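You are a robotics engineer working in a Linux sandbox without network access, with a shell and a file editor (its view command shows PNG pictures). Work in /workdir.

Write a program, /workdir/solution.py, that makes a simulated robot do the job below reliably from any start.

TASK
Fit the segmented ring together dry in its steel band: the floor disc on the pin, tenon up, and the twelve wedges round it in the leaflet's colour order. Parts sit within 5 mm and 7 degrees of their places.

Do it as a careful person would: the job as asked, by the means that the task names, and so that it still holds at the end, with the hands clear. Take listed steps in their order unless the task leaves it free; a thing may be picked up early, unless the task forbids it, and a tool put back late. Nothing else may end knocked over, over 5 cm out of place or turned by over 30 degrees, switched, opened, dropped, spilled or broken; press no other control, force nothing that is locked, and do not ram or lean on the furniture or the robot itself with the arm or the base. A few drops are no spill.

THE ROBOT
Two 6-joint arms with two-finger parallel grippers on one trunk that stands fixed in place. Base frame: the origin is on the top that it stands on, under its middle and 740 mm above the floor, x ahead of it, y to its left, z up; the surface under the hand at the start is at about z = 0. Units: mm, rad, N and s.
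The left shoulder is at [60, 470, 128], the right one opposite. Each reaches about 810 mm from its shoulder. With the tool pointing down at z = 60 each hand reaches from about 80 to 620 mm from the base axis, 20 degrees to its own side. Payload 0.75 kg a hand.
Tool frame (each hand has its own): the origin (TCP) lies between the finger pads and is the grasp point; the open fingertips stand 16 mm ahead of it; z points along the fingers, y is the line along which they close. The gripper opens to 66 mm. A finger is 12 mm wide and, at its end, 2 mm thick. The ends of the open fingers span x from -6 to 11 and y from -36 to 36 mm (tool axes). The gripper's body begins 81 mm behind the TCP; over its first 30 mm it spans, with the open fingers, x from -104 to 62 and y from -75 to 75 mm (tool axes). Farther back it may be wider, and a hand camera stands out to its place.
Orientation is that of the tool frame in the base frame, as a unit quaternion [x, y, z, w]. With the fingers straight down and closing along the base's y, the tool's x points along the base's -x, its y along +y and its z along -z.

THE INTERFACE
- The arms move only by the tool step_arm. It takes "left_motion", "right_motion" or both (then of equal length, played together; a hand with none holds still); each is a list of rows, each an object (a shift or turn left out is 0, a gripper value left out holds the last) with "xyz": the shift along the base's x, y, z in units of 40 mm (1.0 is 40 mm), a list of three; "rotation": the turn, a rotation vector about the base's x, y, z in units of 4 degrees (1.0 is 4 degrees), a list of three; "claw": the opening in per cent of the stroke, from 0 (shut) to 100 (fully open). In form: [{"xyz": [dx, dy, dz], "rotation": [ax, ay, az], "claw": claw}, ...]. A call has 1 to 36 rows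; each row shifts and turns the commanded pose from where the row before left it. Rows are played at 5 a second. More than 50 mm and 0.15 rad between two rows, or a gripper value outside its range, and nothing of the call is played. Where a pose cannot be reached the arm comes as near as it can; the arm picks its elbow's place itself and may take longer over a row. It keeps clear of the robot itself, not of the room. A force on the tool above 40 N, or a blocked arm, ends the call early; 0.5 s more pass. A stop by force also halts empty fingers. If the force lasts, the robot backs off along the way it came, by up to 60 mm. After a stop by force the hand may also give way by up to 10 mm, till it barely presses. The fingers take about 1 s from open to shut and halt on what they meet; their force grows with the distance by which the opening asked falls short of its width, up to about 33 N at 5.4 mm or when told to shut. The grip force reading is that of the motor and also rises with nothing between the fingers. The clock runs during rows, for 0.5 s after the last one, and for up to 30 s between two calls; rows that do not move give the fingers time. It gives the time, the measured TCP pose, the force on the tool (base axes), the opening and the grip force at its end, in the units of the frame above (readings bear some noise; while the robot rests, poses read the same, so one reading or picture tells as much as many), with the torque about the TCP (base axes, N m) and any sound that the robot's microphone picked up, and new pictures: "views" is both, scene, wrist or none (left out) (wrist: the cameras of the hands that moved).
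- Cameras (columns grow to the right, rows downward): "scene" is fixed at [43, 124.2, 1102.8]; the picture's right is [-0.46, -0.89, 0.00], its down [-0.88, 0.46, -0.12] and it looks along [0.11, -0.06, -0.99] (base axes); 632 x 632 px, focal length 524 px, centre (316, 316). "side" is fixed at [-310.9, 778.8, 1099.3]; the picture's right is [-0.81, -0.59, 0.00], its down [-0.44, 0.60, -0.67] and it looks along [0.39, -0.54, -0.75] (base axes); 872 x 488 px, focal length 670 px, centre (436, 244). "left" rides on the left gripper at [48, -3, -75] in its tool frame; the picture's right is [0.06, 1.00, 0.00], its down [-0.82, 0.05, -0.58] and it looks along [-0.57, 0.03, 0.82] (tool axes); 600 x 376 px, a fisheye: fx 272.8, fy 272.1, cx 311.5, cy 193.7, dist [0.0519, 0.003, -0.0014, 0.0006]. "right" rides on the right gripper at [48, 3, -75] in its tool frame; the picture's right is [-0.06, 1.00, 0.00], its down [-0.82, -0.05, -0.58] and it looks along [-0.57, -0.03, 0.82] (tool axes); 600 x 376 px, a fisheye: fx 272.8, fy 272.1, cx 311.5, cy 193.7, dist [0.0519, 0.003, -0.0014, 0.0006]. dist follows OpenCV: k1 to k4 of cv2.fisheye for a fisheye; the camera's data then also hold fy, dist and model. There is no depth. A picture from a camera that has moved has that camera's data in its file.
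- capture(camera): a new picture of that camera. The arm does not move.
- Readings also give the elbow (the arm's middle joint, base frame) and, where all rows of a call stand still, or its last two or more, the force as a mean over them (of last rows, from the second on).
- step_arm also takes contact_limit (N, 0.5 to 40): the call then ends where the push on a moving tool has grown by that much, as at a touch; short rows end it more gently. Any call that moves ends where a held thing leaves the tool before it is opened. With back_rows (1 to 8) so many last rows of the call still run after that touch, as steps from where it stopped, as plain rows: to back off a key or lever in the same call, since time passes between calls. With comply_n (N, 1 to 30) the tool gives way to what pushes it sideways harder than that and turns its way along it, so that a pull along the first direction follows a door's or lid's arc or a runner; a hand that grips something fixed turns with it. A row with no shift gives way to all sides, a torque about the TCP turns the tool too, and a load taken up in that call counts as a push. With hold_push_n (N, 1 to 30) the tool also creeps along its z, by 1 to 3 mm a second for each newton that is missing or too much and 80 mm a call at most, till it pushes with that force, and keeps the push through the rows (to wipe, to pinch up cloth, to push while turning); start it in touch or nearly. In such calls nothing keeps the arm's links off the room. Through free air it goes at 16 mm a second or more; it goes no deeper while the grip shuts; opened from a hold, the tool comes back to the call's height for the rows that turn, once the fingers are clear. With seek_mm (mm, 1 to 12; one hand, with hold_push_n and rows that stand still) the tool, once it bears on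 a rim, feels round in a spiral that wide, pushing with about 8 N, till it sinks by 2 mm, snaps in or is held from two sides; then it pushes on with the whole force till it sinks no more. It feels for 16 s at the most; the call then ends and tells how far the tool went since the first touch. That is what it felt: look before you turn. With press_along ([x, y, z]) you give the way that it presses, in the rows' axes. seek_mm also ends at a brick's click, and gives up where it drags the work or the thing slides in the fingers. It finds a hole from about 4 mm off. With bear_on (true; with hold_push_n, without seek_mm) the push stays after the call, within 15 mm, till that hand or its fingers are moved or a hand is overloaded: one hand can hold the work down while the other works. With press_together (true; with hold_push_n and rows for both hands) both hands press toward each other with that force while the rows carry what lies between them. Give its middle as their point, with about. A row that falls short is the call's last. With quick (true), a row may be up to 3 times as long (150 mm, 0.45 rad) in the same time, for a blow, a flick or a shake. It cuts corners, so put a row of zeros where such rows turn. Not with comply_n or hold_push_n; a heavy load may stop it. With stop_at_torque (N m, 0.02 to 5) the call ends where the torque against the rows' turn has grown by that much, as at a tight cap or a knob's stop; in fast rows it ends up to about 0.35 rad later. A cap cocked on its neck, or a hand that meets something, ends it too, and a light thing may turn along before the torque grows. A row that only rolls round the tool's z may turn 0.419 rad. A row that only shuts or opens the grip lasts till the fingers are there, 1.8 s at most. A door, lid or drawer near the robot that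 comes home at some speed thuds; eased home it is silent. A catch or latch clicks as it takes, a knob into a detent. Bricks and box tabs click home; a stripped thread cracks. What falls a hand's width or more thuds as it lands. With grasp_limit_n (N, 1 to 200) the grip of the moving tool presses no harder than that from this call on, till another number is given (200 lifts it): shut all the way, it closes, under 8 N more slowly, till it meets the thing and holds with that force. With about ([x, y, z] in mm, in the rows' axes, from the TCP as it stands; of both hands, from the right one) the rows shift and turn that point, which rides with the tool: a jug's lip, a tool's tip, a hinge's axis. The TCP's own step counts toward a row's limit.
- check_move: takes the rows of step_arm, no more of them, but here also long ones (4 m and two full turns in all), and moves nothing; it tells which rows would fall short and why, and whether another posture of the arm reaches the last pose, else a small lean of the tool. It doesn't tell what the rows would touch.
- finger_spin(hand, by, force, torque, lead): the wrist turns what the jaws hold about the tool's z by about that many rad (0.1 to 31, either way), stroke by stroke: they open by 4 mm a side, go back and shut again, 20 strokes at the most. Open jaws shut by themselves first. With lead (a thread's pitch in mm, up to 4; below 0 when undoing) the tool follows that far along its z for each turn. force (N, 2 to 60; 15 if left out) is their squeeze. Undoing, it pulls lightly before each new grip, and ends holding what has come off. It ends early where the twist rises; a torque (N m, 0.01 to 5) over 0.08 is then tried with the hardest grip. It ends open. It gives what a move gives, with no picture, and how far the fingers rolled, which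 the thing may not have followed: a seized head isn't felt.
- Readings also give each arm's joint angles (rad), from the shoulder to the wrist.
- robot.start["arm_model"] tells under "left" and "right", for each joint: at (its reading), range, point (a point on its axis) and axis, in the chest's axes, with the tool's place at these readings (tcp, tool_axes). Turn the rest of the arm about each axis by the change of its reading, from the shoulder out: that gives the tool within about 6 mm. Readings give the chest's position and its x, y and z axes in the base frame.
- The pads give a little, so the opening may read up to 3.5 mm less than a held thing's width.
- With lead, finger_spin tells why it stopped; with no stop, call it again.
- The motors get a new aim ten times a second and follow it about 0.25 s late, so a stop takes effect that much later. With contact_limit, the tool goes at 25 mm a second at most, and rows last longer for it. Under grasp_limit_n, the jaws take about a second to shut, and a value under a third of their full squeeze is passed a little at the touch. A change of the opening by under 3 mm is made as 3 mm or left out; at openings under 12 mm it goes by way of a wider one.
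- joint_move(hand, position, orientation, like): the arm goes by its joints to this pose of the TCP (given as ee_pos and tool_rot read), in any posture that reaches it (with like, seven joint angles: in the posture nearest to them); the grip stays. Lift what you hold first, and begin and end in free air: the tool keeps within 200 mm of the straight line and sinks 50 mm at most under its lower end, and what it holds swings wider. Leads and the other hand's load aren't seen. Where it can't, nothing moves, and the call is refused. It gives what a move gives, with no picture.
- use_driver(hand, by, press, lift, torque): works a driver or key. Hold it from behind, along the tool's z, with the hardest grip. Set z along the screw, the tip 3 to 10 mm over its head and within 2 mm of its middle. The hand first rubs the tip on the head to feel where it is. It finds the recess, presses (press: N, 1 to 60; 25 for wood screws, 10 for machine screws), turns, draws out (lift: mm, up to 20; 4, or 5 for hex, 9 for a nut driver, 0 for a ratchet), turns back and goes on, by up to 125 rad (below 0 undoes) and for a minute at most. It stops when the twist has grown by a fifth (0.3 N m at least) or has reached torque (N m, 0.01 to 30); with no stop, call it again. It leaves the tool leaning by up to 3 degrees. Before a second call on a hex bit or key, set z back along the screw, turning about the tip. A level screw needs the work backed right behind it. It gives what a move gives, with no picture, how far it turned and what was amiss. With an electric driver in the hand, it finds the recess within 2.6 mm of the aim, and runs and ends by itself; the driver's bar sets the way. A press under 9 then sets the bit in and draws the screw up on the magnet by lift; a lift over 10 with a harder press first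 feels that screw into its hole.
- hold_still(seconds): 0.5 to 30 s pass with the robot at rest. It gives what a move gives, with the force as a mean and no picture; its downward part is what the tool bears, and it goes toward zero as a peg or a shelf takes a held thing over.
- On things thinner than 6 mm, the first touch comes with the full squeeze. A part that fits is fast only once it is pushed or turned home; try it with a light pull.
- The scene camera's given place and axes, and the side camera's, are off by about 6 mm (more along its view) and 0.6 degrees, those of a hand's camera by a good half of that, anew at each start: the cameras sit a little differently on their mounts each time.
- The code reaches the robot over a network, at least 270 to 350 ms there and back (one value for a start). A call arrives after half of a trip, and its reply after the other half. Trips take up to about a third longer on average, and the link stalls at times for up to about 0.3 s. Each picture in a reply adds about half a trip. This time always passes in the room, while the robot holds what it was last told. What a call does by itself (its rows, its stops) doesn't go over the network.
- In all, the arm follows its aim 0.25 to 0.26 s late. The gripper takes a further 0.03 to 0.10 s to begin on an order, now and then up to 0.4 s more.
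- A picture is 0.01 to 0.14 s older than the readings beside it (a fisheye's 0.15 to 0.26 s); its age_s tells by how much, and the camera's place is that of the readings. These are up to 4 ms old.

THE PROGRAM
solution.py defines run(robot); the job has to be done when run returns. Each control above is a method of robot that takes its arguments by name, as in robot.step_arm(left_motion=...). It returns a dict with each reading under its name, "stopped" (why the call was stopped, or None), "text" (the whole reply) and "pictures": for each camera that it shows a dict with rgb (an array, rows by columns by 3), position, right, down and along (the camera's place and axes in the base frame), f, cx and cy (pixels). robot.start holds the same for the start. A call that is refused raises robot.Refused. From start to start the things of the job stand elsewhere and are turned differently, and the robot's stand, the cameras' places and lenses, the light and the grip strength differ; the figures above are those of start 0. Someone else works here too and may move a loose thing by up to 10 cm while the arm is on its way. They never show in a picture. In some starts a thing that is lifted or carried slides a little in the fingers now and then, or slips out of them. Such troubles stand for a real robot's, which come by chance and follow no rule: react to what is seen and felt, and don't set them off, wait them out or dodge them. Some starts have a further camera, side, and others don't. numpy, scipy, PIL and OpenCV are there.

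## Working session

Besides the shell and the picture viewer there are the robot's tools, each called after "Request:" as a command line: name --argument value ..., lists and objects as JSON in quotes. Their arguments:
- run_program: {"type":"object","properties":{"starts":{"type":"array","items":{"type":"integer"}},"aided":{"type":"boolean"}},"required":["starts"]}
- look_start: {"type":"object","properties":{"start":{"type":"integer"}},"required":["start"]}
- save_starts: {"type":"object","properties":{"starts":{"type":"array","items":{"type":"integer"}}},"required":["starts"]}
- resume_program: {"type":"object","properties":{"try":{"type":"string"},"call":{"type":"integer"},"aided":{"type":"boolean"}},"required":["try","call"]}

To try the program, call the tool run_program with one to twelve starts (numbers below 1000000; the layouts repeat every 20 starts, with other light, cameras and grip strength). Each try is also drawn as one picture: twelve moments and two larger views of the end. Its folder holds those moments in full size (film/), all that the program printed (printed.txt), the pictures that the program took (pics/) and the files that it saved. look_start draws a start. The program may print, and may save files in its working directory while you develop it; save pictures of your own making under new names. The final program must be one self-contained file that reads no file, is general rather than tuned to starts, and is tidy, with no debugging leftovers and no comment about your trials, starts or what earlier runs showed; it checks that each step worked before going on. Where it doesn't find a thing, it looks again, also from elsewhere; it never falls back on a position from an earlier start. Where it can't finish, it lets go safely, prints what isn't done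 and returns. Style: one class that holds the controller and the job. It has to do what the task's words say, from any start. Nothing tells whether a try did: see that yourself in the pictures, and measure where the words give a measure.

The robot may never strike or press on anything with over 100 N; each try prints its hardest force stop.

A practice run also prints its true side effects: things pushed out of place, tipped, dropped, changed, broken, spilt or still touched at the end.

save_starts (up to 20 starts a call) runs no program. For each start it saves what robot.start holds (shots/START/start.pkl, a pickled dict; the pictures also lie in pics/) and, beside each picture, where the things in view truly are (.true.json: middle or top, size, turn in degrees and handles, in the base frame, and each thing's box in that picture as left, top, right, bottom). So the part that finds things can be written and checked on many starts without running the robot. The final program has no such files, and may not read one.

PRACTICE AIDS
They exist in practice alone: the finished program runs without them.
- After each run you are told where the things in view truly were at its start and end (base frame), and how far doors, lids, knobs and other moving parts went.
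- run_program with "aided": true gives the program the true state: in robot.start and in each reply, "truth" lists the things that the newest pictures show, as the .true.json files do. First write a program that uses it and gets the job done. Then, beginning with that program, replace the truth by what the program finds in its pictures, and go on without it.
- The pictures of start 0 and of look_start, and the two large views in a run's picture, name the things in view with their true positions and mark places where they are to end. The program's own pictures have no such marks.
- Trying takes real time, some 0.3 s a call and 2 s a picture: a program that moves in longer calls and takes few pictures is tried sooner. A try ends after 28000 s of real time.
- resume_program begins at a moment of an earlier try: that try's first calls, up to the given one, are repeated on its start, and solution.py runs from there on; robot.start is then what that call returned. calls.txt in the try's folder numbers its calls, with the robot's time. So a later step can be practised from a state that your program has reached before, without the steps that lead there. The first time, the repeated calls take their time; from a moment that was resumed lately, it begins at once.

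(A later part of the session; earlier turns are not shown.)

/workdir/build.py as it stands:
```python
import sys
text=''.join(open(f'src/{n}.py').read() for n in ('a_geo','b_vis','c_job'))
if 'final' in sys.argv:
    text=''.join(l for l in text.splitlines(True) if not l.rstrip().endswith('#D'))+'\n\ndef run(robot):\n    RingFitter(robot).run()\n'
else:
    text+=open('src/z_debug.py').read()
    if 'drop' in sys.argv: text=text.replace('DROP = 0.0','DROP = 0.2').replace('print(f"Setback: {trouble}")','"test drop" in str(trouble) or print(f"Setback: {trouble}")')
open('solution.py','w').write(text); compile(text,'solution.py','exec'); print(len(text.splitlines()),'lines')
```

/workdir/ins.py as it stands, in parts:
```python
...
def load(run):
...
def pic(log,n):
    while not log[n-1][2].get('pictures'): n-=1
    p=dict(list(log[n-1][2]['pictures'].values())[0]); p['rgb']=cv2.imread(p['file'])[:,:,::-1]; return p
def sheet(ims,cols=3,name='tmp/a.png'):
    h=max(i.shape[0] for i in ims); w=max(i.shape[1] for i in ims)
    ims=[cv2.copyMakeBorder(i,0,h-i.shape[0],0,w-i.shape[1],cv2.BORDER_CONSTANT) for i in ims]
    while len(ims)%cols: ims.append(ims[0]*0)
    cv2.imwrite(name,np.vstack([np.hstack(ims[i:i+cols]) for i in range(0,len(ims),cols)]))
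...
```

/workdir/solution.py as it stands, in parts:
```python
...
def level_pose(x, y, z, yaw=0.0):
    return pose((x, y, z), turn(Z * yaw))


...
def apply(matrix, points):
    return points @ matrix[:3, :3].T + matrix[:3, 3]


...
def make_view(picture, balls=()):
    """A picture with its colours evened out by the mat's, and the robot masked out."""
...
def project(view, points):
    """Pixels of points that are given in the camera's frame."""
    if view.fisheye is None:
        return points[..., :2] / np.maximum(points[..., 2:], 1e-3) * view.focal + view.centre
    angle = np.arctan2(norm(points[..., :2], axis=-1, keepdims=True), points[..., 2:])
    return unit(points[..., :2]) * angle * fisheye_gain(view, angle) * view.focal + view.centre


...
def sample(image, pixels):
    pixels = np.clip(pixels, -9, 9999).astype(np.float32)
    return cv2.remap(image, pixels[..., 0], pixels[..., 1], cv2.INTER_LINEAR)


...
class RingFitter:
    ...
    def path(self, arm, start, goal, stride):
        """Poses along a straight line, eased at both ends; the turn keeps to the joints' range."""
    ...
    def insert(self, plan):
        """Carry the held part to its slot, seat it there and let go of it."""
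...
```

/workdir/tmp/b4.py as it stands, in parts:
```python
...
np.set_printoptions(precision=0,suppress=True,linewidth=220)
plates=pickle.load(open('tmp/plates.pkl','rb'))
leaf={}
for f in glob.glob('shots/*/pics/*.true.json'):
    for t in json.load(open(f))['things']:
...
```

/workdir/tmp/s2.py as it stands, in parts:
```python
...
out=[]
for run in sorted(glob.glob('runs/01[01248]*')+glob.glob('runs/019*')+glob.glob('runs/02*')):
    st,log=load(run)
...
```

Request:
run_program --starts '[43,44,51,52,53,54,55,57,58,59,60,62]'

```text
start 43: the program ran to its end; ended at 640 s after 237 calls; force stops 0; side effects: none; picture: runs/021_start43/film.png
truly, at the start (base frame, mm): walnut floor disc middle [550.0, 354.0, 12.0], turned -108.0 degrees; maple wedge middle [105.0, 84.0, 12.0], turned 118.0 degrees; padauk wedge middle [331.0, -264.0, 12.0], turned -113.0 degrees; walnut wedge middle [442.0, -202.0, 12.0], turned -44.0 degrees; maple wedge middle [230.0, -72.0, 12.0], turned 15.0 degrees; padauk wedge middle [455.0, 53.0, 12.0], turned 84.0 degrees; walnut wedge middle [145.0, -129.0, 12.0], turned 41.0 degrees; maple wedge middle [418.0, -99.0, 12.0], turned 9.0 degrees; maple wedge middle [360.0, -196.0, 12.0], turned 18.0 degrees; walnut wedge middle [351.0, 242.0, 12.0], turned 0.0 degrees; maple wedge middle [239.0, 230.0, 12.0], turned -9.0 degrees; maple wedge middle [297.0, 422.0, 12.0], turned -7.0 degrees; padauk wedge middle [263.0, 304.0, 12.0], turned -158.0 degrees; leaflet middle [589.0, 5.0, 133.0], turned -89.0 degrees; small plywood quarter middle [451.0, 590.0, 6.0], turned -90.0 degrees; small plywood quarter middle [346.0, 600.0, 6.0], turned -90.0 degrees
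truly, at the end (base frame, mm): walnut floor disc middle [308.0, 70.0, 30.0], turned -137.0 degrees; maple wedge middle [391.0, 71.0, 30.0], turned -90.0 degrees; padauk wedge middle [236.0, 30.0, 30.0], turned 120.0 degrees; walnut wedge middle [237.0, 112.0, 30.0], turned 60.0 degrees; maple wedge middle [227.0, 71.0, 30.0], turned 90.0 degrees; padauk wedge middle [309.0, 152.0, 30.0], turned 0.0 degrees; walnut wedge middle [307.0, -12.0, 30.0], turned 179.0 degrees; maple wedge middle [266.0, 0.0, 30.0], turned 150.0 degrees; maple wedge middle [348.0, -2.0, 30.0], turned -150.0 degrees; walnut wedge middle [379.0, 111.0, 30.0], turned -60.0 degrees; maple wedge middle [268.0, 141.0, 30.0], turned 30.0 degrees; maple wedge middle [349.0, 142.0, 30.0], turned -30.0 degrees; padauk wedge middle [378.0, 29.0, 30.0], turned -121.0 degrees; small plywood quarter middle [241.0, 600.0, 6.0], turned -90.0 degrees; small plywood quarter middle [346.0, 600.0, 6.0], turned -90.0 degrees; small plywood quarter middle [451.0, 590.0, 6.0], turned -90.0 degrees
The ring is fitted.
placed 13 drops 0 cpu 29

start 44: the program ran to its end; ended at 655 s after 243 calls; force stops 0; side effects: none; picture: runs/021_start44/film.png
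truly, at the start (base frame, mm): walnut floor disc middle [510.0, 340.0, 12.0], turned -53.0 degrees; maple wedge middle [370.0, -233.0, 12.0], turned -18.0 degrees; padauk wedge middle [239.0, -186.0, 12.0], turned -56.0 degrees; walnut wedge middle [273.0, -108.0, 12.0], turned -108.0 degrees; maple wedge middle [448.0, -87.0, 12.0], turned -157.0 degrees; padauk wedge middle [507.0, 45.0, 12.0], turned 95.0 degrees; walnut wedge middle [346.0, -100.0, 12.0], turned -30.0 degrees; maple wedge middle [439.0, -320.0, 12.0], turned -94.0 degrees; maple wedge middle [273.0, -255.0, 12.0], turned -15.0 degrees; walnut wedge middle [97.0, 244.0, 12.0], turned -115.0 degrees; maple wedge middle [232.0, 236.0, 12.0], turned 9.0 degrees; maple wedge middle [163.0, 20.0, 12.0], turned 64.0 degrees; padauk wedge middle [308.0, 261.0, 12.0], turned -14.0 degrees; leaflet middle [651.0, 3.0, 133.0], turned -90.0 degrees
truly, at the end (base frame, mm): walnut floor disc middle [358.0, 70.0, 30.0], turned -54.0 degrees; maple wedge middle [398.0, -1.0, 30.0], turned -150.0 degrees; padauk wedge middle [287.0, 30.0, 30.0], turned 120.0 degrees; walnut wedge middle [287.0, 112.0, 30.0], turned 60.0 degrees; maple wedge middle [441.0, 71.0, 30.0], turned -89.0 degrees; padauk wedge middle [359.0, 152.0, 30.0], turned 0.0 degrees; walnut wedge middle [357.0, -12.0, 30.0], turned 179.0 degrees; maple wedge middle [316.0, -1.0, 30.0], turned 149.0 degrees; maple wedge middle [276.0, 71.0, 30.0], turned 90.0 degrees; walnut wedge middle [429.0, 112.0, 30.0], turned -60.0 degrees; maple wedge middle [399.0, 142.0, 30.0], turned -30.0 degrees; maple wedge middle [318.0, 142.0, 30.0], turned 30.0 degrees; padauk wedge middle [429.0, 28.0, 30.0], turned -121.0 degrees; small plywood quarter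 middle [291.0, 600.0, 6.0], turned -90.0 degrees; small plywood quarter middle [396.0, 600.0, 6.0], turned -90.0 degrees; t-nut board middle [338.0, -665.0, 9.0], turned -90.0 degrees
The ring is fitted.
placed 13 drops 0 cpu 36

start 51: the program ran to its end; ended at 603 s after 230 calls; force stops 0; side effects: none; picture: runs/021_start51/film.png
truly, at the start (base frame, mm): walnut floor disc middle [353.0, 314.0, 12.0], turned 90.0 degrees; maple wedge middle [243.0, -154.0, 12.0], turned -171.0 degrees; padauk wedge middle [467.0, -329.0, 12.0], turned 171.0 degrees; walnut wedge middle [206.0, -355.0, 12.0], turned 10.0 degrees; maple wedge middle [265.0, -418.0, 12.0], turned -31.0 degrees; padauk wedge middle [121.0, -164.0, 12.0], turned -46.0 degrees; walnut wedge middle [296.0, -230.0, 12.0], turned -33.0 degrees; maple wedge middle [448.0, -195.0, 12.0], turned -155.0 degrees; maple wedge middle [152.0, -257.0, 12.0], turned 104.0 degrees; walnut wedge middle [146.0, 162.0, 12.0], turned 41.0 degrees; maple wedge middle [185.0, 301.0, 12.0], turned -82.0 degrees; maple wedge middle [154.0, -103.0, 12.0], turned 1.0 degrees; padauk wedge middle [337.0, 144.0, 12.0], turned 94.0 degrees; leaflet middle [597.0, -46.0, 133.0], turned -91.0 degrees; small plywood quarter middle [346.0, 500.0, 6.0], turned -90.0 degrees; small plywood quarter middle [241.0, 500.0, 6.0], turned -90.0 degrees
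truly, at the end (base frame, mm): walnut floor disc middle [308.0, -30.0, 30.0], turned 88.0 degrees; maple wedge middle [266.0, 42.0, 30.0], turned 30.0 degrees; padauk wedge middle [379.0, -71.0, 30.0], turned -122.0 degrees; walnut wedge middle [306.0, -113.0, 30.0], turned 179.0 degrees; maple wedge middle [266.0, -100.0, 30.0], turned 150.0 degrees; padauk wedge middle [236.0, -70.0, 30.0], turned 120.0 degrees; walnut wedge middle [237.0, 12.0, 30.0], turned 60.0 degrees; maple wedge middle [391.0, -31.0, 30.0], turned -90.0 degrees; maple wedge middle [225.0, -29.0, 30.0], turned 90.0 degrees; walnut wedge middle [380.0, 10.0, 30.0], turned -60.0 degrees; maple wedge middle [349.0, 40.0, 30.0], turned -29.0 degrees; maple wedge middle [348.0, -101.0, 30.0], turned -151.0 degrees; padauk wedge middle [307.0, 52.0, 30.0], turned 0.0 degrees; small plywood quarter middle [241.0, 500.0, 6.0], turned -90.0 degrees; small plywood quarter middle [346.0, 500.0, 6.0], turned -90.0 degrees; small plywood quarter middle [451.0, 490.0, 6.0], turned -90.0 degrees
The ring is fitted.
placed 13 drops 0 cpu 27

start 52: the program ran to its end; ended at 620 s after 236 calls; force stops 0; side effects: none; picture: runs/021_start52/film.png
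truly, at the start (base frame, mm): walnut floor disc middle [353.0, 333.0, 12.0], turned -101.0 degrees; maple wedge middle [116.0, -198.0, 12.0], turned 165.0 degrees; padauk wedge middle [280.0, -94.0, 12.0], turned -74.0 degrees; walnut wedge middle [157.0, -137.0, 12.0], turned 156.0 degrees; maple wedge middle [518.0, -313.0, 12.0], turned 85.0 degrees; padauk wedge middle [324.0, -185.0, 12.0], turned 83.0 degrees; walnut wedge middle [412.0, -211.0, 12.0], turned -137.0 degrees; maple wedge middle [365.0, -91.0, 12.0], turned 7.0 degrees; maple wedge middle [319.0, -332.0, 12.0], turned -141.0 degrees; walnut wedge middle [475.0, -30.0, 12.0], turned 82.0 degrees; maple wedge middle [456.0, 201.0, 12.0], turned -142.0 degrees; maple wedge middle [108.0, 166.0, 12.0], turned -90.0 degrees; padauk wedge middle [183.0, 123.0, 12.0], turned -67.0 degrees; leaflet middle [627.0, 2.0, 133.0], turned -89.0 degrees
truly, at the end (base frame, mm): walnut floor disc middle [358.0, 70.0, 30.0], turned -10.0 degrees; maple wedge middle [440.0, 70.0, 30.0], turned -90.0 degrees; padauk wedge middle [286.0, 29.0, 30.0], turned 119.0 degrees; walnut wedge middle [430.0, 111.0, 30.0], turned -59.0 degrees; maple wedge middle [276.0, 71.0, 30.0], turned 90.0 degrees; padauk wedge middle [429.0, 28.0, 30.0], turned -120.0 degrees; walnut wedge middle [357.0, -13.0, 30.0], turned 179.0 degrees; maple wedge middle [397.0, -3.0, 30.0], turned -151.0 degrees; maple wedge middle [316.0, -1.0, 30.0], turned 149.0 degrees; walnut wedge middle [287.0, 112.0, 30.0], turned 60.0 degrees; maple wedge middle [318.0, 141.0, 30.0], turned 30.0 degrees; maple wedge middle [399.0, 141.0, 30.0], turned -29.0 degrees; padauk wedge middle [359.0, 152.0, 30.0], turned 0.0 degrees; small plywood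 quarter middle [291.0, 600.0, 6.0], turned -90.0 degrees; small plywood quarter middle [396.0, 600.0, 6.0], turned -90.0 degrees; t-nut board middle [338.0, -665.0, 9.0], turned -90.0 degrees
The ring is fitted.
placed 13 drops 0 cpu 27

start 53: the program ran to its end; ended at 615 s after 239 calls; force stops 0; side effects: none; picture: runs/021_start53/film.png
truly, at the start (base frame, mm): walnut floor disc middle [478.0, 290.0, 12.0], turned -79.0 degrees; maple wedge middle [319.0, -212.0, 12.0], turned 38.0 degrees; padauk wedge middle [463.0, -186.0, 12.0], turned -68.0 degrees; walnut wedge middle [200.0, -163.0, 12.0], turned 150.0 degrees; maple wedge middle [479.0, -396.0, 12.0], turned 96.0 degrees; padauk wedge middle [388.0, -154.0, 12.0], turned -96.0 degrees; walnut wedge middle [405.0, -254.0, 12.0], turned -87.0 degrees; maple wedge middle [461.0, -106.0, 12.0], turned -92.0 degrees; maple wedge middle [238.0, -389.0, 12.0], turned 73.0 degrees; walnut wedge middle [402.0, 89.0, 12.0], turned 100.0 degrees; maple wedge middle [221.0, 121.0, 12.0], turned -156.0 degrees; maple wedge middle [224.0, 302.0, 12.0], turned -37.0 degrees; padauk wedge middle [427.0, 171.0, 12.0], turned 166.0 degrees; leaflet middle [603.0, -134.0, 133.0], turned -90.0 degrees; small plywood quarter middle [346.0, 500.0, 6.0], turned -90.0 degrees
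truly, at the end (base frame, mm): walnut floor disc middle [308.0, -30.0, 30.0], turned -79.0 degrees; maple wedge middle [390.0, -30.0, 30.0], turned -90.0 degrees; padauk wedge middle [379.0, -71.0, 30.0], turned -120.0 degrees; walnut wedge middle [307.0, -111.0, 30.0], turned 179.0 degrees; maple wedge middle [266.0, -100.0, 30.0], turned 150.0 degrees; padauk wedge middle [237.0, -69.0, 30.0], turned 120.0 degrees; walnut wedge middle [237.0, 12.0, 30.0], turned 60.0 degrees; maple wedge middle [348.0, -101.0, 30.0], turned -150.0 degrees; maple wedge middle [225.0, -29.0, 30.0], turned 90.0 degrees; walnut wedge middle [380.0, 11.0, 30.0], turned -60.0 degrees; maple wedge middle [267.0, 42.0, 30.0], turned 30.0 degrees; maple wedge middle [349.0, 40.0, 30.0], turned -30.0 degrees; padauk wedge middle [308.0, 51.0, 30.0], turned 0.0 degrees; small plywood quarter middle [241.0, 500.0, 6.0], turned -90.0 degrees; small plywood quarter middle [346.0, 500.0, 6.0], turned -90.0 degrees; small plywood quarter middle [451.0, 490.0, 6.0], turned -90.0 degrees
The ring is fitted.
placed 13 drops 0 cpu 29

start 54: the program ran to its end; ended at 664 s after 260 calls; force stops 0; side effects: none; picture: runs/021_start54/film.png
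truly, at the start (base frame, mm): walnut floor disc middle [449.0, 328.0, 12.0], turned 86.0 degrees; maple wedge middle [42.0, -191.0, 12.0], turned -143.0 degrees; padauk wedge middle [39.0, -104.0, 12.0], turned -162.0 degrees; walnut wedge middle [393.0, 120.0, 12.0], turned 122.0 degrees; maple wedge middle [199.0, -379.0, 12.0], turned 56.0 degrees; padauk wedge middle [339.0, -256.0, 12.0], turned 109.0 degrees; walnut wedge middle [489.0, -329.0, 12.0], turned 73.0 degrees; maple wedge middle [217.0, -288.0, 12.0], turned -82.0 degrees; maple wedge middle [328.0, -114.0, 12.0], turned 61.0 degrees; walnut wedge middle [331.0, 228.0, 12.0], turned 37.0 degrees; maple wedge middle [252.0, 178.0, 12.0], turned 166.0 degrees; maple wedge middle [176.0, -177.0, 12.0], turned 49.0 degrees; padauk wedge middle [287.0, 357.0, 12.0], turned -36.0 degrees; leaflet middle [545.0, -42.0, 133.0], turned -91.0 degrees; small plywood quarter middle [296.0, 550.0, 6.0], turned -90.0 degrees; small plywood quarter middle [401.0, 540.0, 6.0], turned -90.0 degrees
truly, at the end (base frame, mm): walnut floor disc middle [258.0, 20.0, 30.0], turned 86.0 degrees; maple wedge middle [216.0, -51.0, 30.0], turned 149.0 degrees; padauk wedge middle [187.0, -20.0, 30.0], turned 119.0 degrees; walnut wedge middle [188.0, 62.0, 30.0], turned 60.0 degrees; maple wedge middle [340.0, 20.0, 30.0], turned -89.0 degrees; padauk wedge middle [329.0, -21.0, 30.0], turned -120.0 degrees; walnut wedge middle [257.0, -62.0, 30.0], turned 179.0 degrees; maple wedge middle [218.0, 91.0, 30.0], turned 30.0 degrees; maple wedge middle [298.0, -52.0, 30.0], turned -151.0 degrees; walnut wedge middle [329.0, 61.0, 30.0], turned -60.0 degrees; maple wedge middle [299.0, 90.0, 30.0], turned -30.0 degrees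; maple wedge middle [177.0, 21.0, 30.0], turned 90.0 degrees; padauk wedge middle [259.0, 102.0, 30.0], turned 0.0 degrees; small plywood quarter middle [296.0, 550.0, 6.0], turned -90.0 degrees; small plywood quarter middle [191.0, 550.0, 6.0], turned -90.0 degrees; small plywood quarter middle [401.0, 540.0, 6.0], turned -90.0 degrees
Setback: the left arm stopped: stopped in row 7 (left hand): the held thing left the tool; the commanded pose is now the measured one
The ring is fitted.
placed 13 drops 0 cpu 31

start 55: the program ran to its end; ended at 651 s after 243 calls; force stops 0; side effects: none; picture: runs/021_start55/film.png
truly, at the start (base frame, mm): walnut floor disc middle [485.0, 236.0, 12.0], turned 171.0 degrees; maple wedge middle [341.0, -204.0, 12.0], turned -82.0 degrees; padauk wedge middle [229.0, -207.0, 12.0], turned -13.0 degrees; walnut wedge middle [153.0, -20.0, 12.0], turned -114.0 degrees; maple wedge middle [364.0, -275.0, 12.0], turned 80.0 degrees; padauk wedge middle [493.0, -179.0, 12.0], turned -116.0 degrees; walnut wedge middle [482.0, -278.0, 12.0], turned -116.0 degrees; maple wedge middle [508.0, -373.0, 12.0], turned 137.0 degrees; maple wedge middle [224.0, -399.0, 12.0], turned -91.0 degrees; walnut wedge middle [267.0, 286.0, 12.0], turned -40.0 degrees; maple wedge middle [215.0, 216.0, 12.0], turned 157.0 degrees; maple wedge middle [360.0, 164.0, 12.0], turned -170.0 degrees; padauk wedge middle [493.0, 88.0, 12.0], turned -177.0 degrees; leaflet middle [643.0, -90.0, 133.0], turned -90.0 degrees; small plywood quarter middle [396.0, 500.0, 6.0], turned -90.0 degrees; small plywood quarter middle [291.0, 500.0, 6.0], turned -90.0 degrees
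truly, at the end (base frame, mm): walnut floor disc middle [358.0, -30.0, 30.0], turned 110.0 degrees; maple wedge middle [275.0, -29.0, 30.0], turned 90.0 degrees; padauk wedge middle [428.0, -72.0, 30.0], turned -121.0 degrees; walnut wedge middle [430.0, 12.0, 30.0], turned -60.0 degrees; maple wedge middle [441.0, -29.0, 30.0], turned -90.0 degrees; padauk wedge middle [287.0, -70.0, 30.0], turned 119.0 degrees; walnut wedge middle [356.0, -113.0, 30.0], turned 179.0 degrees; maple wedge middle [397.0, -103.0, 30.0], turned -151.0 degrees; maple wedge middle [316.0, -100.0, 30.0], turned 149.0 degrees; walnut wedge middle [287.0, 12.0, 30.0], turned 60.0 degrees; maple wedge middle [318.0, 41.0, 30.0], turned 30.0 degrees; maple wedge middle [399.0, 41.0, 30.0], turned -30.0 degrees; padauk wedge middle [359.0, 53.0, 30.0], turned 0.0 degrees; small plywood quarter middle [291.0, 500.0, 6.0], turned -90.0 degrees; small plywood quarter middle [396.0, 500.0, 6.0], turned -90.0 degrees; small plywood quarter middle [501.0, 490.0, 6.0], turned -90.0 degrees
The ring is fitted.
placed 13 drops 0 cpu 28

start 57: the program ran to its end; ended at 654 s after 241 calls; force stops 0; side effects: none; picture: runs/021_start57/film.png
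truly, at the start (base frame, mm): walnut floor disc middle [432.0, 357.0, 12.0], turned 90.0 degrees; maple wedge middle [323.0, -354.0, 12.0], turned 142.0 degrees; padauk wedge middle [193.0, -133.0, 12.0], turned 28.0 degrees; walnut wedge middle [296.0, -168.0, 12.0], turned 99.0 degrees; maple wedge middle [352.0, -164.0, 12.0], turned 105.0 degrees; padauk wedge middle [418.0, -334.0, 12.0], turned -94.0 degrees; walnut wedge middle [234.0, -261.0, 12.0], turned 68.0 degrees; maple wedge middle [474.0, -216.0, 12.0], turned 89.0 degrees; maple wedge middle [303.0, -273.0, 12.0], turned 72.0 degrees; walnut wedge middle [304.0, 160.0, 12.0], turned -118.0 degrees; maple wedge middle [499.0, 243.0, 12.0], turned 164.0 degrees; maple wedge middle [139.0, 214.0, 12.0], turned -174.0 degrees; padauk wedge middle [497.0, 96.0, 12.0], turned 167.0 degrees; leaflet middle [646.0, -70.0, 133.0], turned -90.0 degrees; small plywood quarter middle [396.0, 550.0, 6.0], turned -90.0 degrees; small plywood quarter middle [291.0, 550.0, 6.0], turned -90.0 degrees
truly, at the end (base frame, mm): walnut floor disc middle [358.0, 20.0, 30.0], turned 149.0 degrees; maple wedge middle [316.0, -50.0, 30.0], turned 150.0 degrees; padauk wedge middle [430.0, -21.0, 30.0], turned -120.0 degrees; walnut wedge middle [287.0, 62.0, 30.0], turned 60.0 degrees; maple wedge middle [276.0, 21.0, 30.0], turned 90.0 degrees; padauk wedge middle [287.0, -20.0, 30.0], turned 120.0 degrees; walnut wedge middle [357.0, -62.0, 30.0], turned 180.0 degrees; maple wedge middle [441.0, 20.0, 30.0], turned -90.0 degrees; maple wedge middle [398.0, -51.0, 30.0], turned -150.0 degrees; walnut wedge middle [430.0, 61.0, 30.0], turned -60.0 degrees; maple wedge middle [317.0, 91.0, 30.0], turned 30.0 degrees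; maple wedge middle [399.0, 91.0, 30.0], turned -29.0 degrees; padauk wedge middle [358.0, 102.0, 30.0], turned 0.0 degrees; small plywood quarter middle [291.0, 550.0, 6.0], turned -90.0 degrees; small plywood quarter middle [396.0, 550.0, 6.0], turned -90.0 degrees; small plywood quarter middle [501.0, 540.0, 6.0], turned -90.0 degrees
The ring is fitted.
placed 13 drops 0 cpu 28

start 58: the program ran to its end; ended at 633 s after 236 calls; force stops 0; side effects: none; picture: runs/021_start58/film.png
truly, at the start (base frame, mm): walnut floor disc middle [364.0, 340.0, 12.0], turned 61.0 degrees; maple wedge middle [170.0, -133.0, 12.0], turned 30.0 degrees; padauk wedge middle [266.0, -192.0, 12.0], turned -84.0 degrees; walnut wedge middle [205.0, -60.0, 12.0], turned -168.0 degrees; maple wedge middle [200.0, -265.0, 12.0], turned 74.0 degrees; padauk wedge middle [352.0, -175.0, 12.0], turned 94.0 degrees; walnut wedge middle [261.0, -125.0, 12.0], turned 177.0 degrees; maple wedge middle [419.0, -226.0, 12.0], turned 84.0 degrees; maple wedge middle [410.0, -114.0, 12.0], turned -73.0 degrees; walnut wedge middle [158.0, 348.0, 12.0], turned 68.0 degrees; maple wedge middle [490.0, 195.0, 12.0], turned 42.0 degrees; maple wedge middle [439.0, -14.0, 12.0], turned -108.0 degrees; padauk wedge middle [220.0, 239.0, 12.0], turned -146.0 degrees; leaflet middle [593.0, -66.0, 133.0], turned -91.0 degrees; small plywood quarter middle [346.0, 600.0, 6.0], turned -90.0 degrees; small plywood quarter middle [451.0, 590.0, 6.0], turned -90.0 degrees
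truly, at the end (base frame, mm): walnut floor disc middle [308.0, 70.0, 30.0], turned 152.0 degrees; maple wedge middle [349.0, -2.0, 30.0], turned -150.0 degrees; padauk wedge middle [379.0, 29.0, 30.0], turned -120.0 degrees; walnut wedge middle [238.0, 112.0, 30.0], turned 60.0 degrees; maple wedge middle [391.0, 70.0, 30.0], turned -90.0 degrees; padauk wedge middle [237.0, 31.0, 30.0], turned 120.0 degrees; walnut wedge middle [307.0, -13.0, 30.0], turned 180.0 degrees; maple wedge middle [226.0, 71.0, 30.0], turned 90.0 degrees; maple wedge middle [266.0, 0.0, 30.0], turned 150.0 degrees; walnut wedge middle [379.0, 111.0, 30.0], turned -59.0 degrees; maple wedge middle [349.0, 142.0, 30.0], turned -30.0 degrees; maple wedge middle [267.0, 142.0, 30.0], turned 30.0 degrees; padauk wedge middle [308.0, 152.0, 30.0], turned 0.0 degrees; small plywood quarter middle [346.0, 600.0, 6.0], turned -90.0 degrees; small plywood quarter middle [241.0, 600.0, 6.0], turned -90.0 degrees; small plywood quarter middle [451.0, 590.0, 6.0], turned -90.0 degrees
The ring is fitted.
placed 13 drops 0 cpu 28

start 59: the program ran to its end; ended at 639 s after 253 calls; force stops 0; side effects: none; picture: runs/021_start59/film.png
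truly, at the start (base frame, mm): walnut floor disc middle [456.0, 397.0, 12.0], turned 24.0 degrees; maple wedge middle [507.0, -24.0, 12.0], turned -10.0 degrees; padauk wedge middle [437.0, -114.0, 12.0], turned -107.0 degrees; walnut wedge middle [594.0, -309.0, 12.0], turned 62.0 degrees; maple wedge middle [463.0, -190.0, 12.0], turned -119.0 degrees; padauk wedge middle [307.0, -105.0, 12.0], turned -6.0 degrees; walnut wedge middle [162.0, 16.0, 12.0], turned -94.0 degrees; maple wedge middle [351.0, -267.0, 12.0], turned 176.0 degrees; maple wedge middle [497.0, -319.0, 12.0], turned 176.0 degrees; walnut wedge middle [150.0, 196.0, 12.0], turned -127.0 degrees; maple wedge middle [287.0, 264.0, 12.0], turned -95.0 degrees; maple wedge middle [177.0, 373.0, 12.0], turned 29.0 degrees; padauk wedge middle [133.0, 116.0, 12.0], turned 62.0 degrees; leaflet middle [652.0, 17.0, 133.0], turned -90.0 degrees
truly, at the end (base frame, mm): walnut floor disc middle [358.0, 70.0, 30.0], turned 114.0 degrees; maple wedge middle [441.0, 70.0, 30.0], turned -90.0 degrees; padauk wedge middle [286.0, 30.0, 30.0], turned 120.0 degrees; walnut wedge middle [356.0, -12.0, 30.0], turned 180.0 degrees; maple wedge middle [315.0, -1.0, 30.0], turned 150.0 degrees; padauk wedge middle [429.0, 29.0, 30.0], turned -120.0 degrees; walnut wedge middle [288.0, 112.0, 30.0], turned 60.0 degrees; maple wedge middle [318.0, 142.0, 30.0], turned 30.0 degrees; maple wedge middle [277.0, 71.0, 30.0], turned 90.0 degrees; walnut wedge middle [429.0, 111.0, 30.0], turned -60.0 degrees; maple wedge middle [399.0, 141.0, 30.0], turned -30.0 degrees; maple wedge middle [397.0, -3.0, 30.0], turned -150.0 degrees; padauk wedge middle [358.0, 152.0, 30.0], turned 0.0 degrees; small plywood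 quarter middle [291.0, 600.0, 6.0], turned -90.0 degrees; small plywood quarter middle [396.0, 600.0, 6.0], turned -90.0 degrees; t-nut board middle [338.0, -665.0, 9.0], turned -90.0 degrees
The ring is fitted.
placed 13 drops 0 cpu 28

start 60: the program ran to its end; ended at 618 s after 242 calls; force stops 0; side effects: none; picture: runs/021_start60/film.png
truly, at the start (base frame, mm): walnut floor disc middle [416.0, 352.0, 12.0], turned -89.0 degrees; maple wedge middle [389.0, -200.0, 12.0], turned -177.0 degrees; padauk wedge middle [127.0, -208.0, 12.0], turned 32.0 degrees; walnut wedge middle [213.0, -225.0, 12.0], turned -1.0 degrees; maple wedge middle [486.0, -274.0, 12.0], turned -16.0 degrees; padauk wedge middle [314.0, -109.0, 12.0], turned -25.0 degrees; walnut wedge middle [238.0, -335.0, 12.0], turned -12.0 degrees; maple wedge middle [431.0, -54.0, 12.0], turned -178.0 degrees; maple wedge middle [298.0, -212.0, 12.0], turned -112.0 degrees; walnut wedge middle [122.0, 307.0, 12.0], turned 111.0 degrees; maple wedge middle [67.0, 109.0, 12.0], turned 141.0 degrees; maple wedge middle [135.0, -30.0, 12.0], turned -99.0 degrees; padauk wedge middle [403.0, 183.0, 12.0], turned 57.0 degrees; leaflet middle [582.0, 22.0, 133.0], turned -93.0 degrees
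truly, at the end (base frame, mm): walnut floor disc middle [308.0, 70.0, 30.0], turned 1.0 degrees; maple wedge middle [348.0, -2.0, 30.0], turned -150.0 degrees; padauk wedge middle [237.0, 30.0, 30.0], turned 119.0 degrees; walnut wedge middle [236.0, 112.0, 30.0], turned 60.0 degrees; maple wedge middle [226.0, 71.0, 30.0], turned 90.0 degrees; padauk wedge middle [379.0, 28.0, 30.0], turned -120.0 degrees; walnut wedge middle [307.0, -12.0, 30.0], turned 179.0 degrees; maple wedge middle [391.0, 71.0, 30.0], turned -90.0 degrees; maple wedge middle [267.0, 0.0, 30.0], turned 149.0 degrees; walnut wedge middle [380.0, 112.0, 30.0], turned -60.0 degrees; maple wedge middle [267.0, 140.0, 30.0], turned 30.0 degrees; maple wedge middle [349.0, 141.0, 30.0], turned -30.0 degrees; padauk wedge middle [308.0, 151.0, 30.0], turned 0.0 degrees; small plywood quarter middle [346.0, 600.0, 6.0], turned -90.0 degrees; small plywood quarter middle [241.0, 600.0, 6.0], turned -90.0 degrees; small plywood quarter middle [451.0, 590.0, 6.0], turned -90.0 degrees
The ring is fitted.
placed 13 drops 0 cpu 29

start 62: the program ran to its end; ended at 621 s after 238 calls; force stops 0; side effects: none; picture: runs/021_start62/film.png
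truly, at the start (base frame, mm): walnut floor disc middle [514.0, 305.0, 12.0], turned -30.0 degrees; maple wedge middle [188.0, 93.0, 12.0], turned 103.0 degrees; padauk wedge middle [157.0, -292.0, 12.0], turned -40.0 degrees; walnut wedge middle [426.0, -145.0, 12.0], turned 35.0 degrees; maple wedge middle [494.0, -130.0, 12.0], turned 86.0 degrees; padauk wedge middle [479.0, -56.0, 12.0], turned 89.0 degrees; walnut wedge middle [401.0, -294.0, 12.0], turned 33.0 degrees; maple wedge middle [439.0, -219.0, 12.0], turned -23.0 degrees; maple wedge middle [526.0, -328.0, 12.0], turned 136.0 degrees; walnut wedge middle [264.0, 170.0, 12.0], turned 9.0 degrees; maple wedge middle [301.0, 249.0, 12.0], turned 78.0 degrees; maple wedge middle [188.0, -72.0, 12.0], turned 52.0 degrees; padauk wedge middle [252.0, 365.0, 12.0], turned -133.0 degrees; leaflet middle [643.0, -40.0, 133.0], turned -90.0 degrees; small plywood quarter middle [396.0, 550.0, 6.0], turned -90.0 degrees; small plywood quarter middle [291.0, 550.0, 6.0], turned -90.0 degrees
truly, at the end (base frame, mm): walnut floor disc middle [358.0, 20.0, 30.0], turned 32.0 degrees; maple wedge middle [441.0, 20.0, 30.0], turned -90.0 degrees; padauk wedge middle [429.0, -21.0, 30.0], turned -121.0 degrees; walnut wedge middle [288.0, 63.0, 30.0], turned 60.0 degrees; maple wedge middle [398.0, -51.0, 30.0], turned -150.0 degrees; padauk wedge middle [287.0, -20.0, 30.0], turned 120.0 degrees; walnut wedge middle [357.0, -62.0, 30.0], turned 180.0 degrees; maple wedge middle [317.0, -50.0, 30.0], turned 150.0 degrees; maple wedge middle [277.0, 21.0, 30.0], turned 90.0 degrees; walnut wedge middle [430.0, 61.0, 30.0], turned -60.0 degrees; maple wedge middle [318.0, 92.0, 30.0], turned 30.0 degrees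; maple wedge middle [400.0, 91.0, 30.0], turned -30.0 degrees; padauk wedge middle [359.0, 103.0, 30.0], turned 0.0 degrees; small plywood quarter middle [291.0, 550.0, 6.0], turned -90.0 degrees; small plywood quarter middle [396.0, 550.0, 6.0], turned -90.0 degrees; small plywood quarter middle [501.0, 540.0, 6.0], turned -90.0 degrees
The ring is fitted.
placed 13 drops 0 cpu 28
```

```bash
cd /workdir && cat > tmp/l1.py <<'EOF'
import sys,pickle,glob,json; sys.path.insert(0,'.')
from ins import *
import solution as S
from numpy.linalg import inv
seen={}
for run in sorted(glob.glob('runs/01[1248]*')+glob.glob('runs/019*')+glob.glob('runs/02*')):
    seen[int(run.split('start')[1])%20]=run
leaf={}
plates=pickle.load(open('tmp/plates.pkl','rb'))
for f in glob.glob('shots/*/pics/*.true.json'):
    for t in json.load(open(f))['things']:
        if t['name']=='leaflet':
            i=int(f.split('/')[1])%20
            if abs(t['centre'][1]-plates[i][0][1])<200: leaf[i]=t
ims=[]
for i in range(20):
    st,log=load(seen[i]); n=[k+1 for k,l in enumerate(log) if l[0]=='capture'][0]
    v=S.make_view(pic(log,n)); t=leaf[i]
    T=S.level_pose(*t['centre'][:2],0,np.radians(t['yaw']+90))
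    a,b=np.meshgrid(np.linspace(-60,-215,200),np.linspace(150,0,200))
    P=np.dstack([-96+b*np.sin(S.LEAFLET_LEAN),a,b*np.cos(S.LEAFLET_LEAN)])
    im=S.sample(v.rgb,S.project(v,S.apply(inv(v.pose)@T,P)))
    im=np.clip(im,0,255).astype(np.uint8)[:,:,::-1].copy(); cv2.putText(im,str(i),(3,16),0,.6,(255,0,0),2); ims.append(im)
sheet(ims,5)
EOF
python3 tmp/l1.py
```

```text
(no output)
```

View /workdir/tmp/a.png

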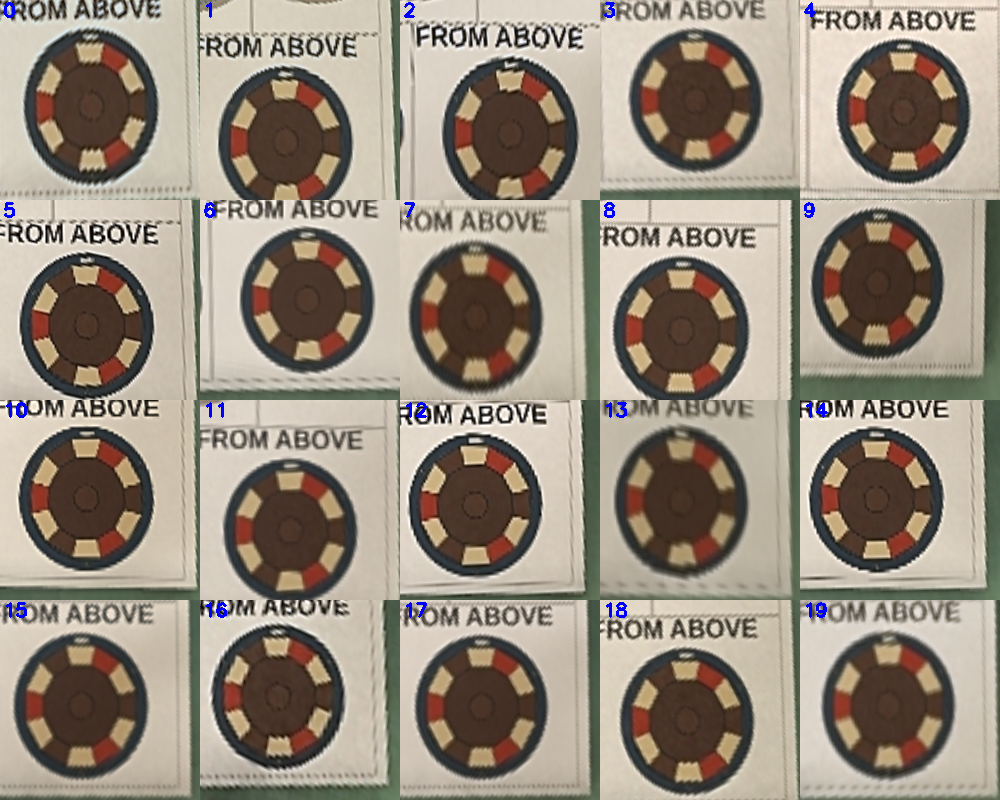

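```bash
cd /workdir && python3 build.py drop
```

```text
1830 lines
```

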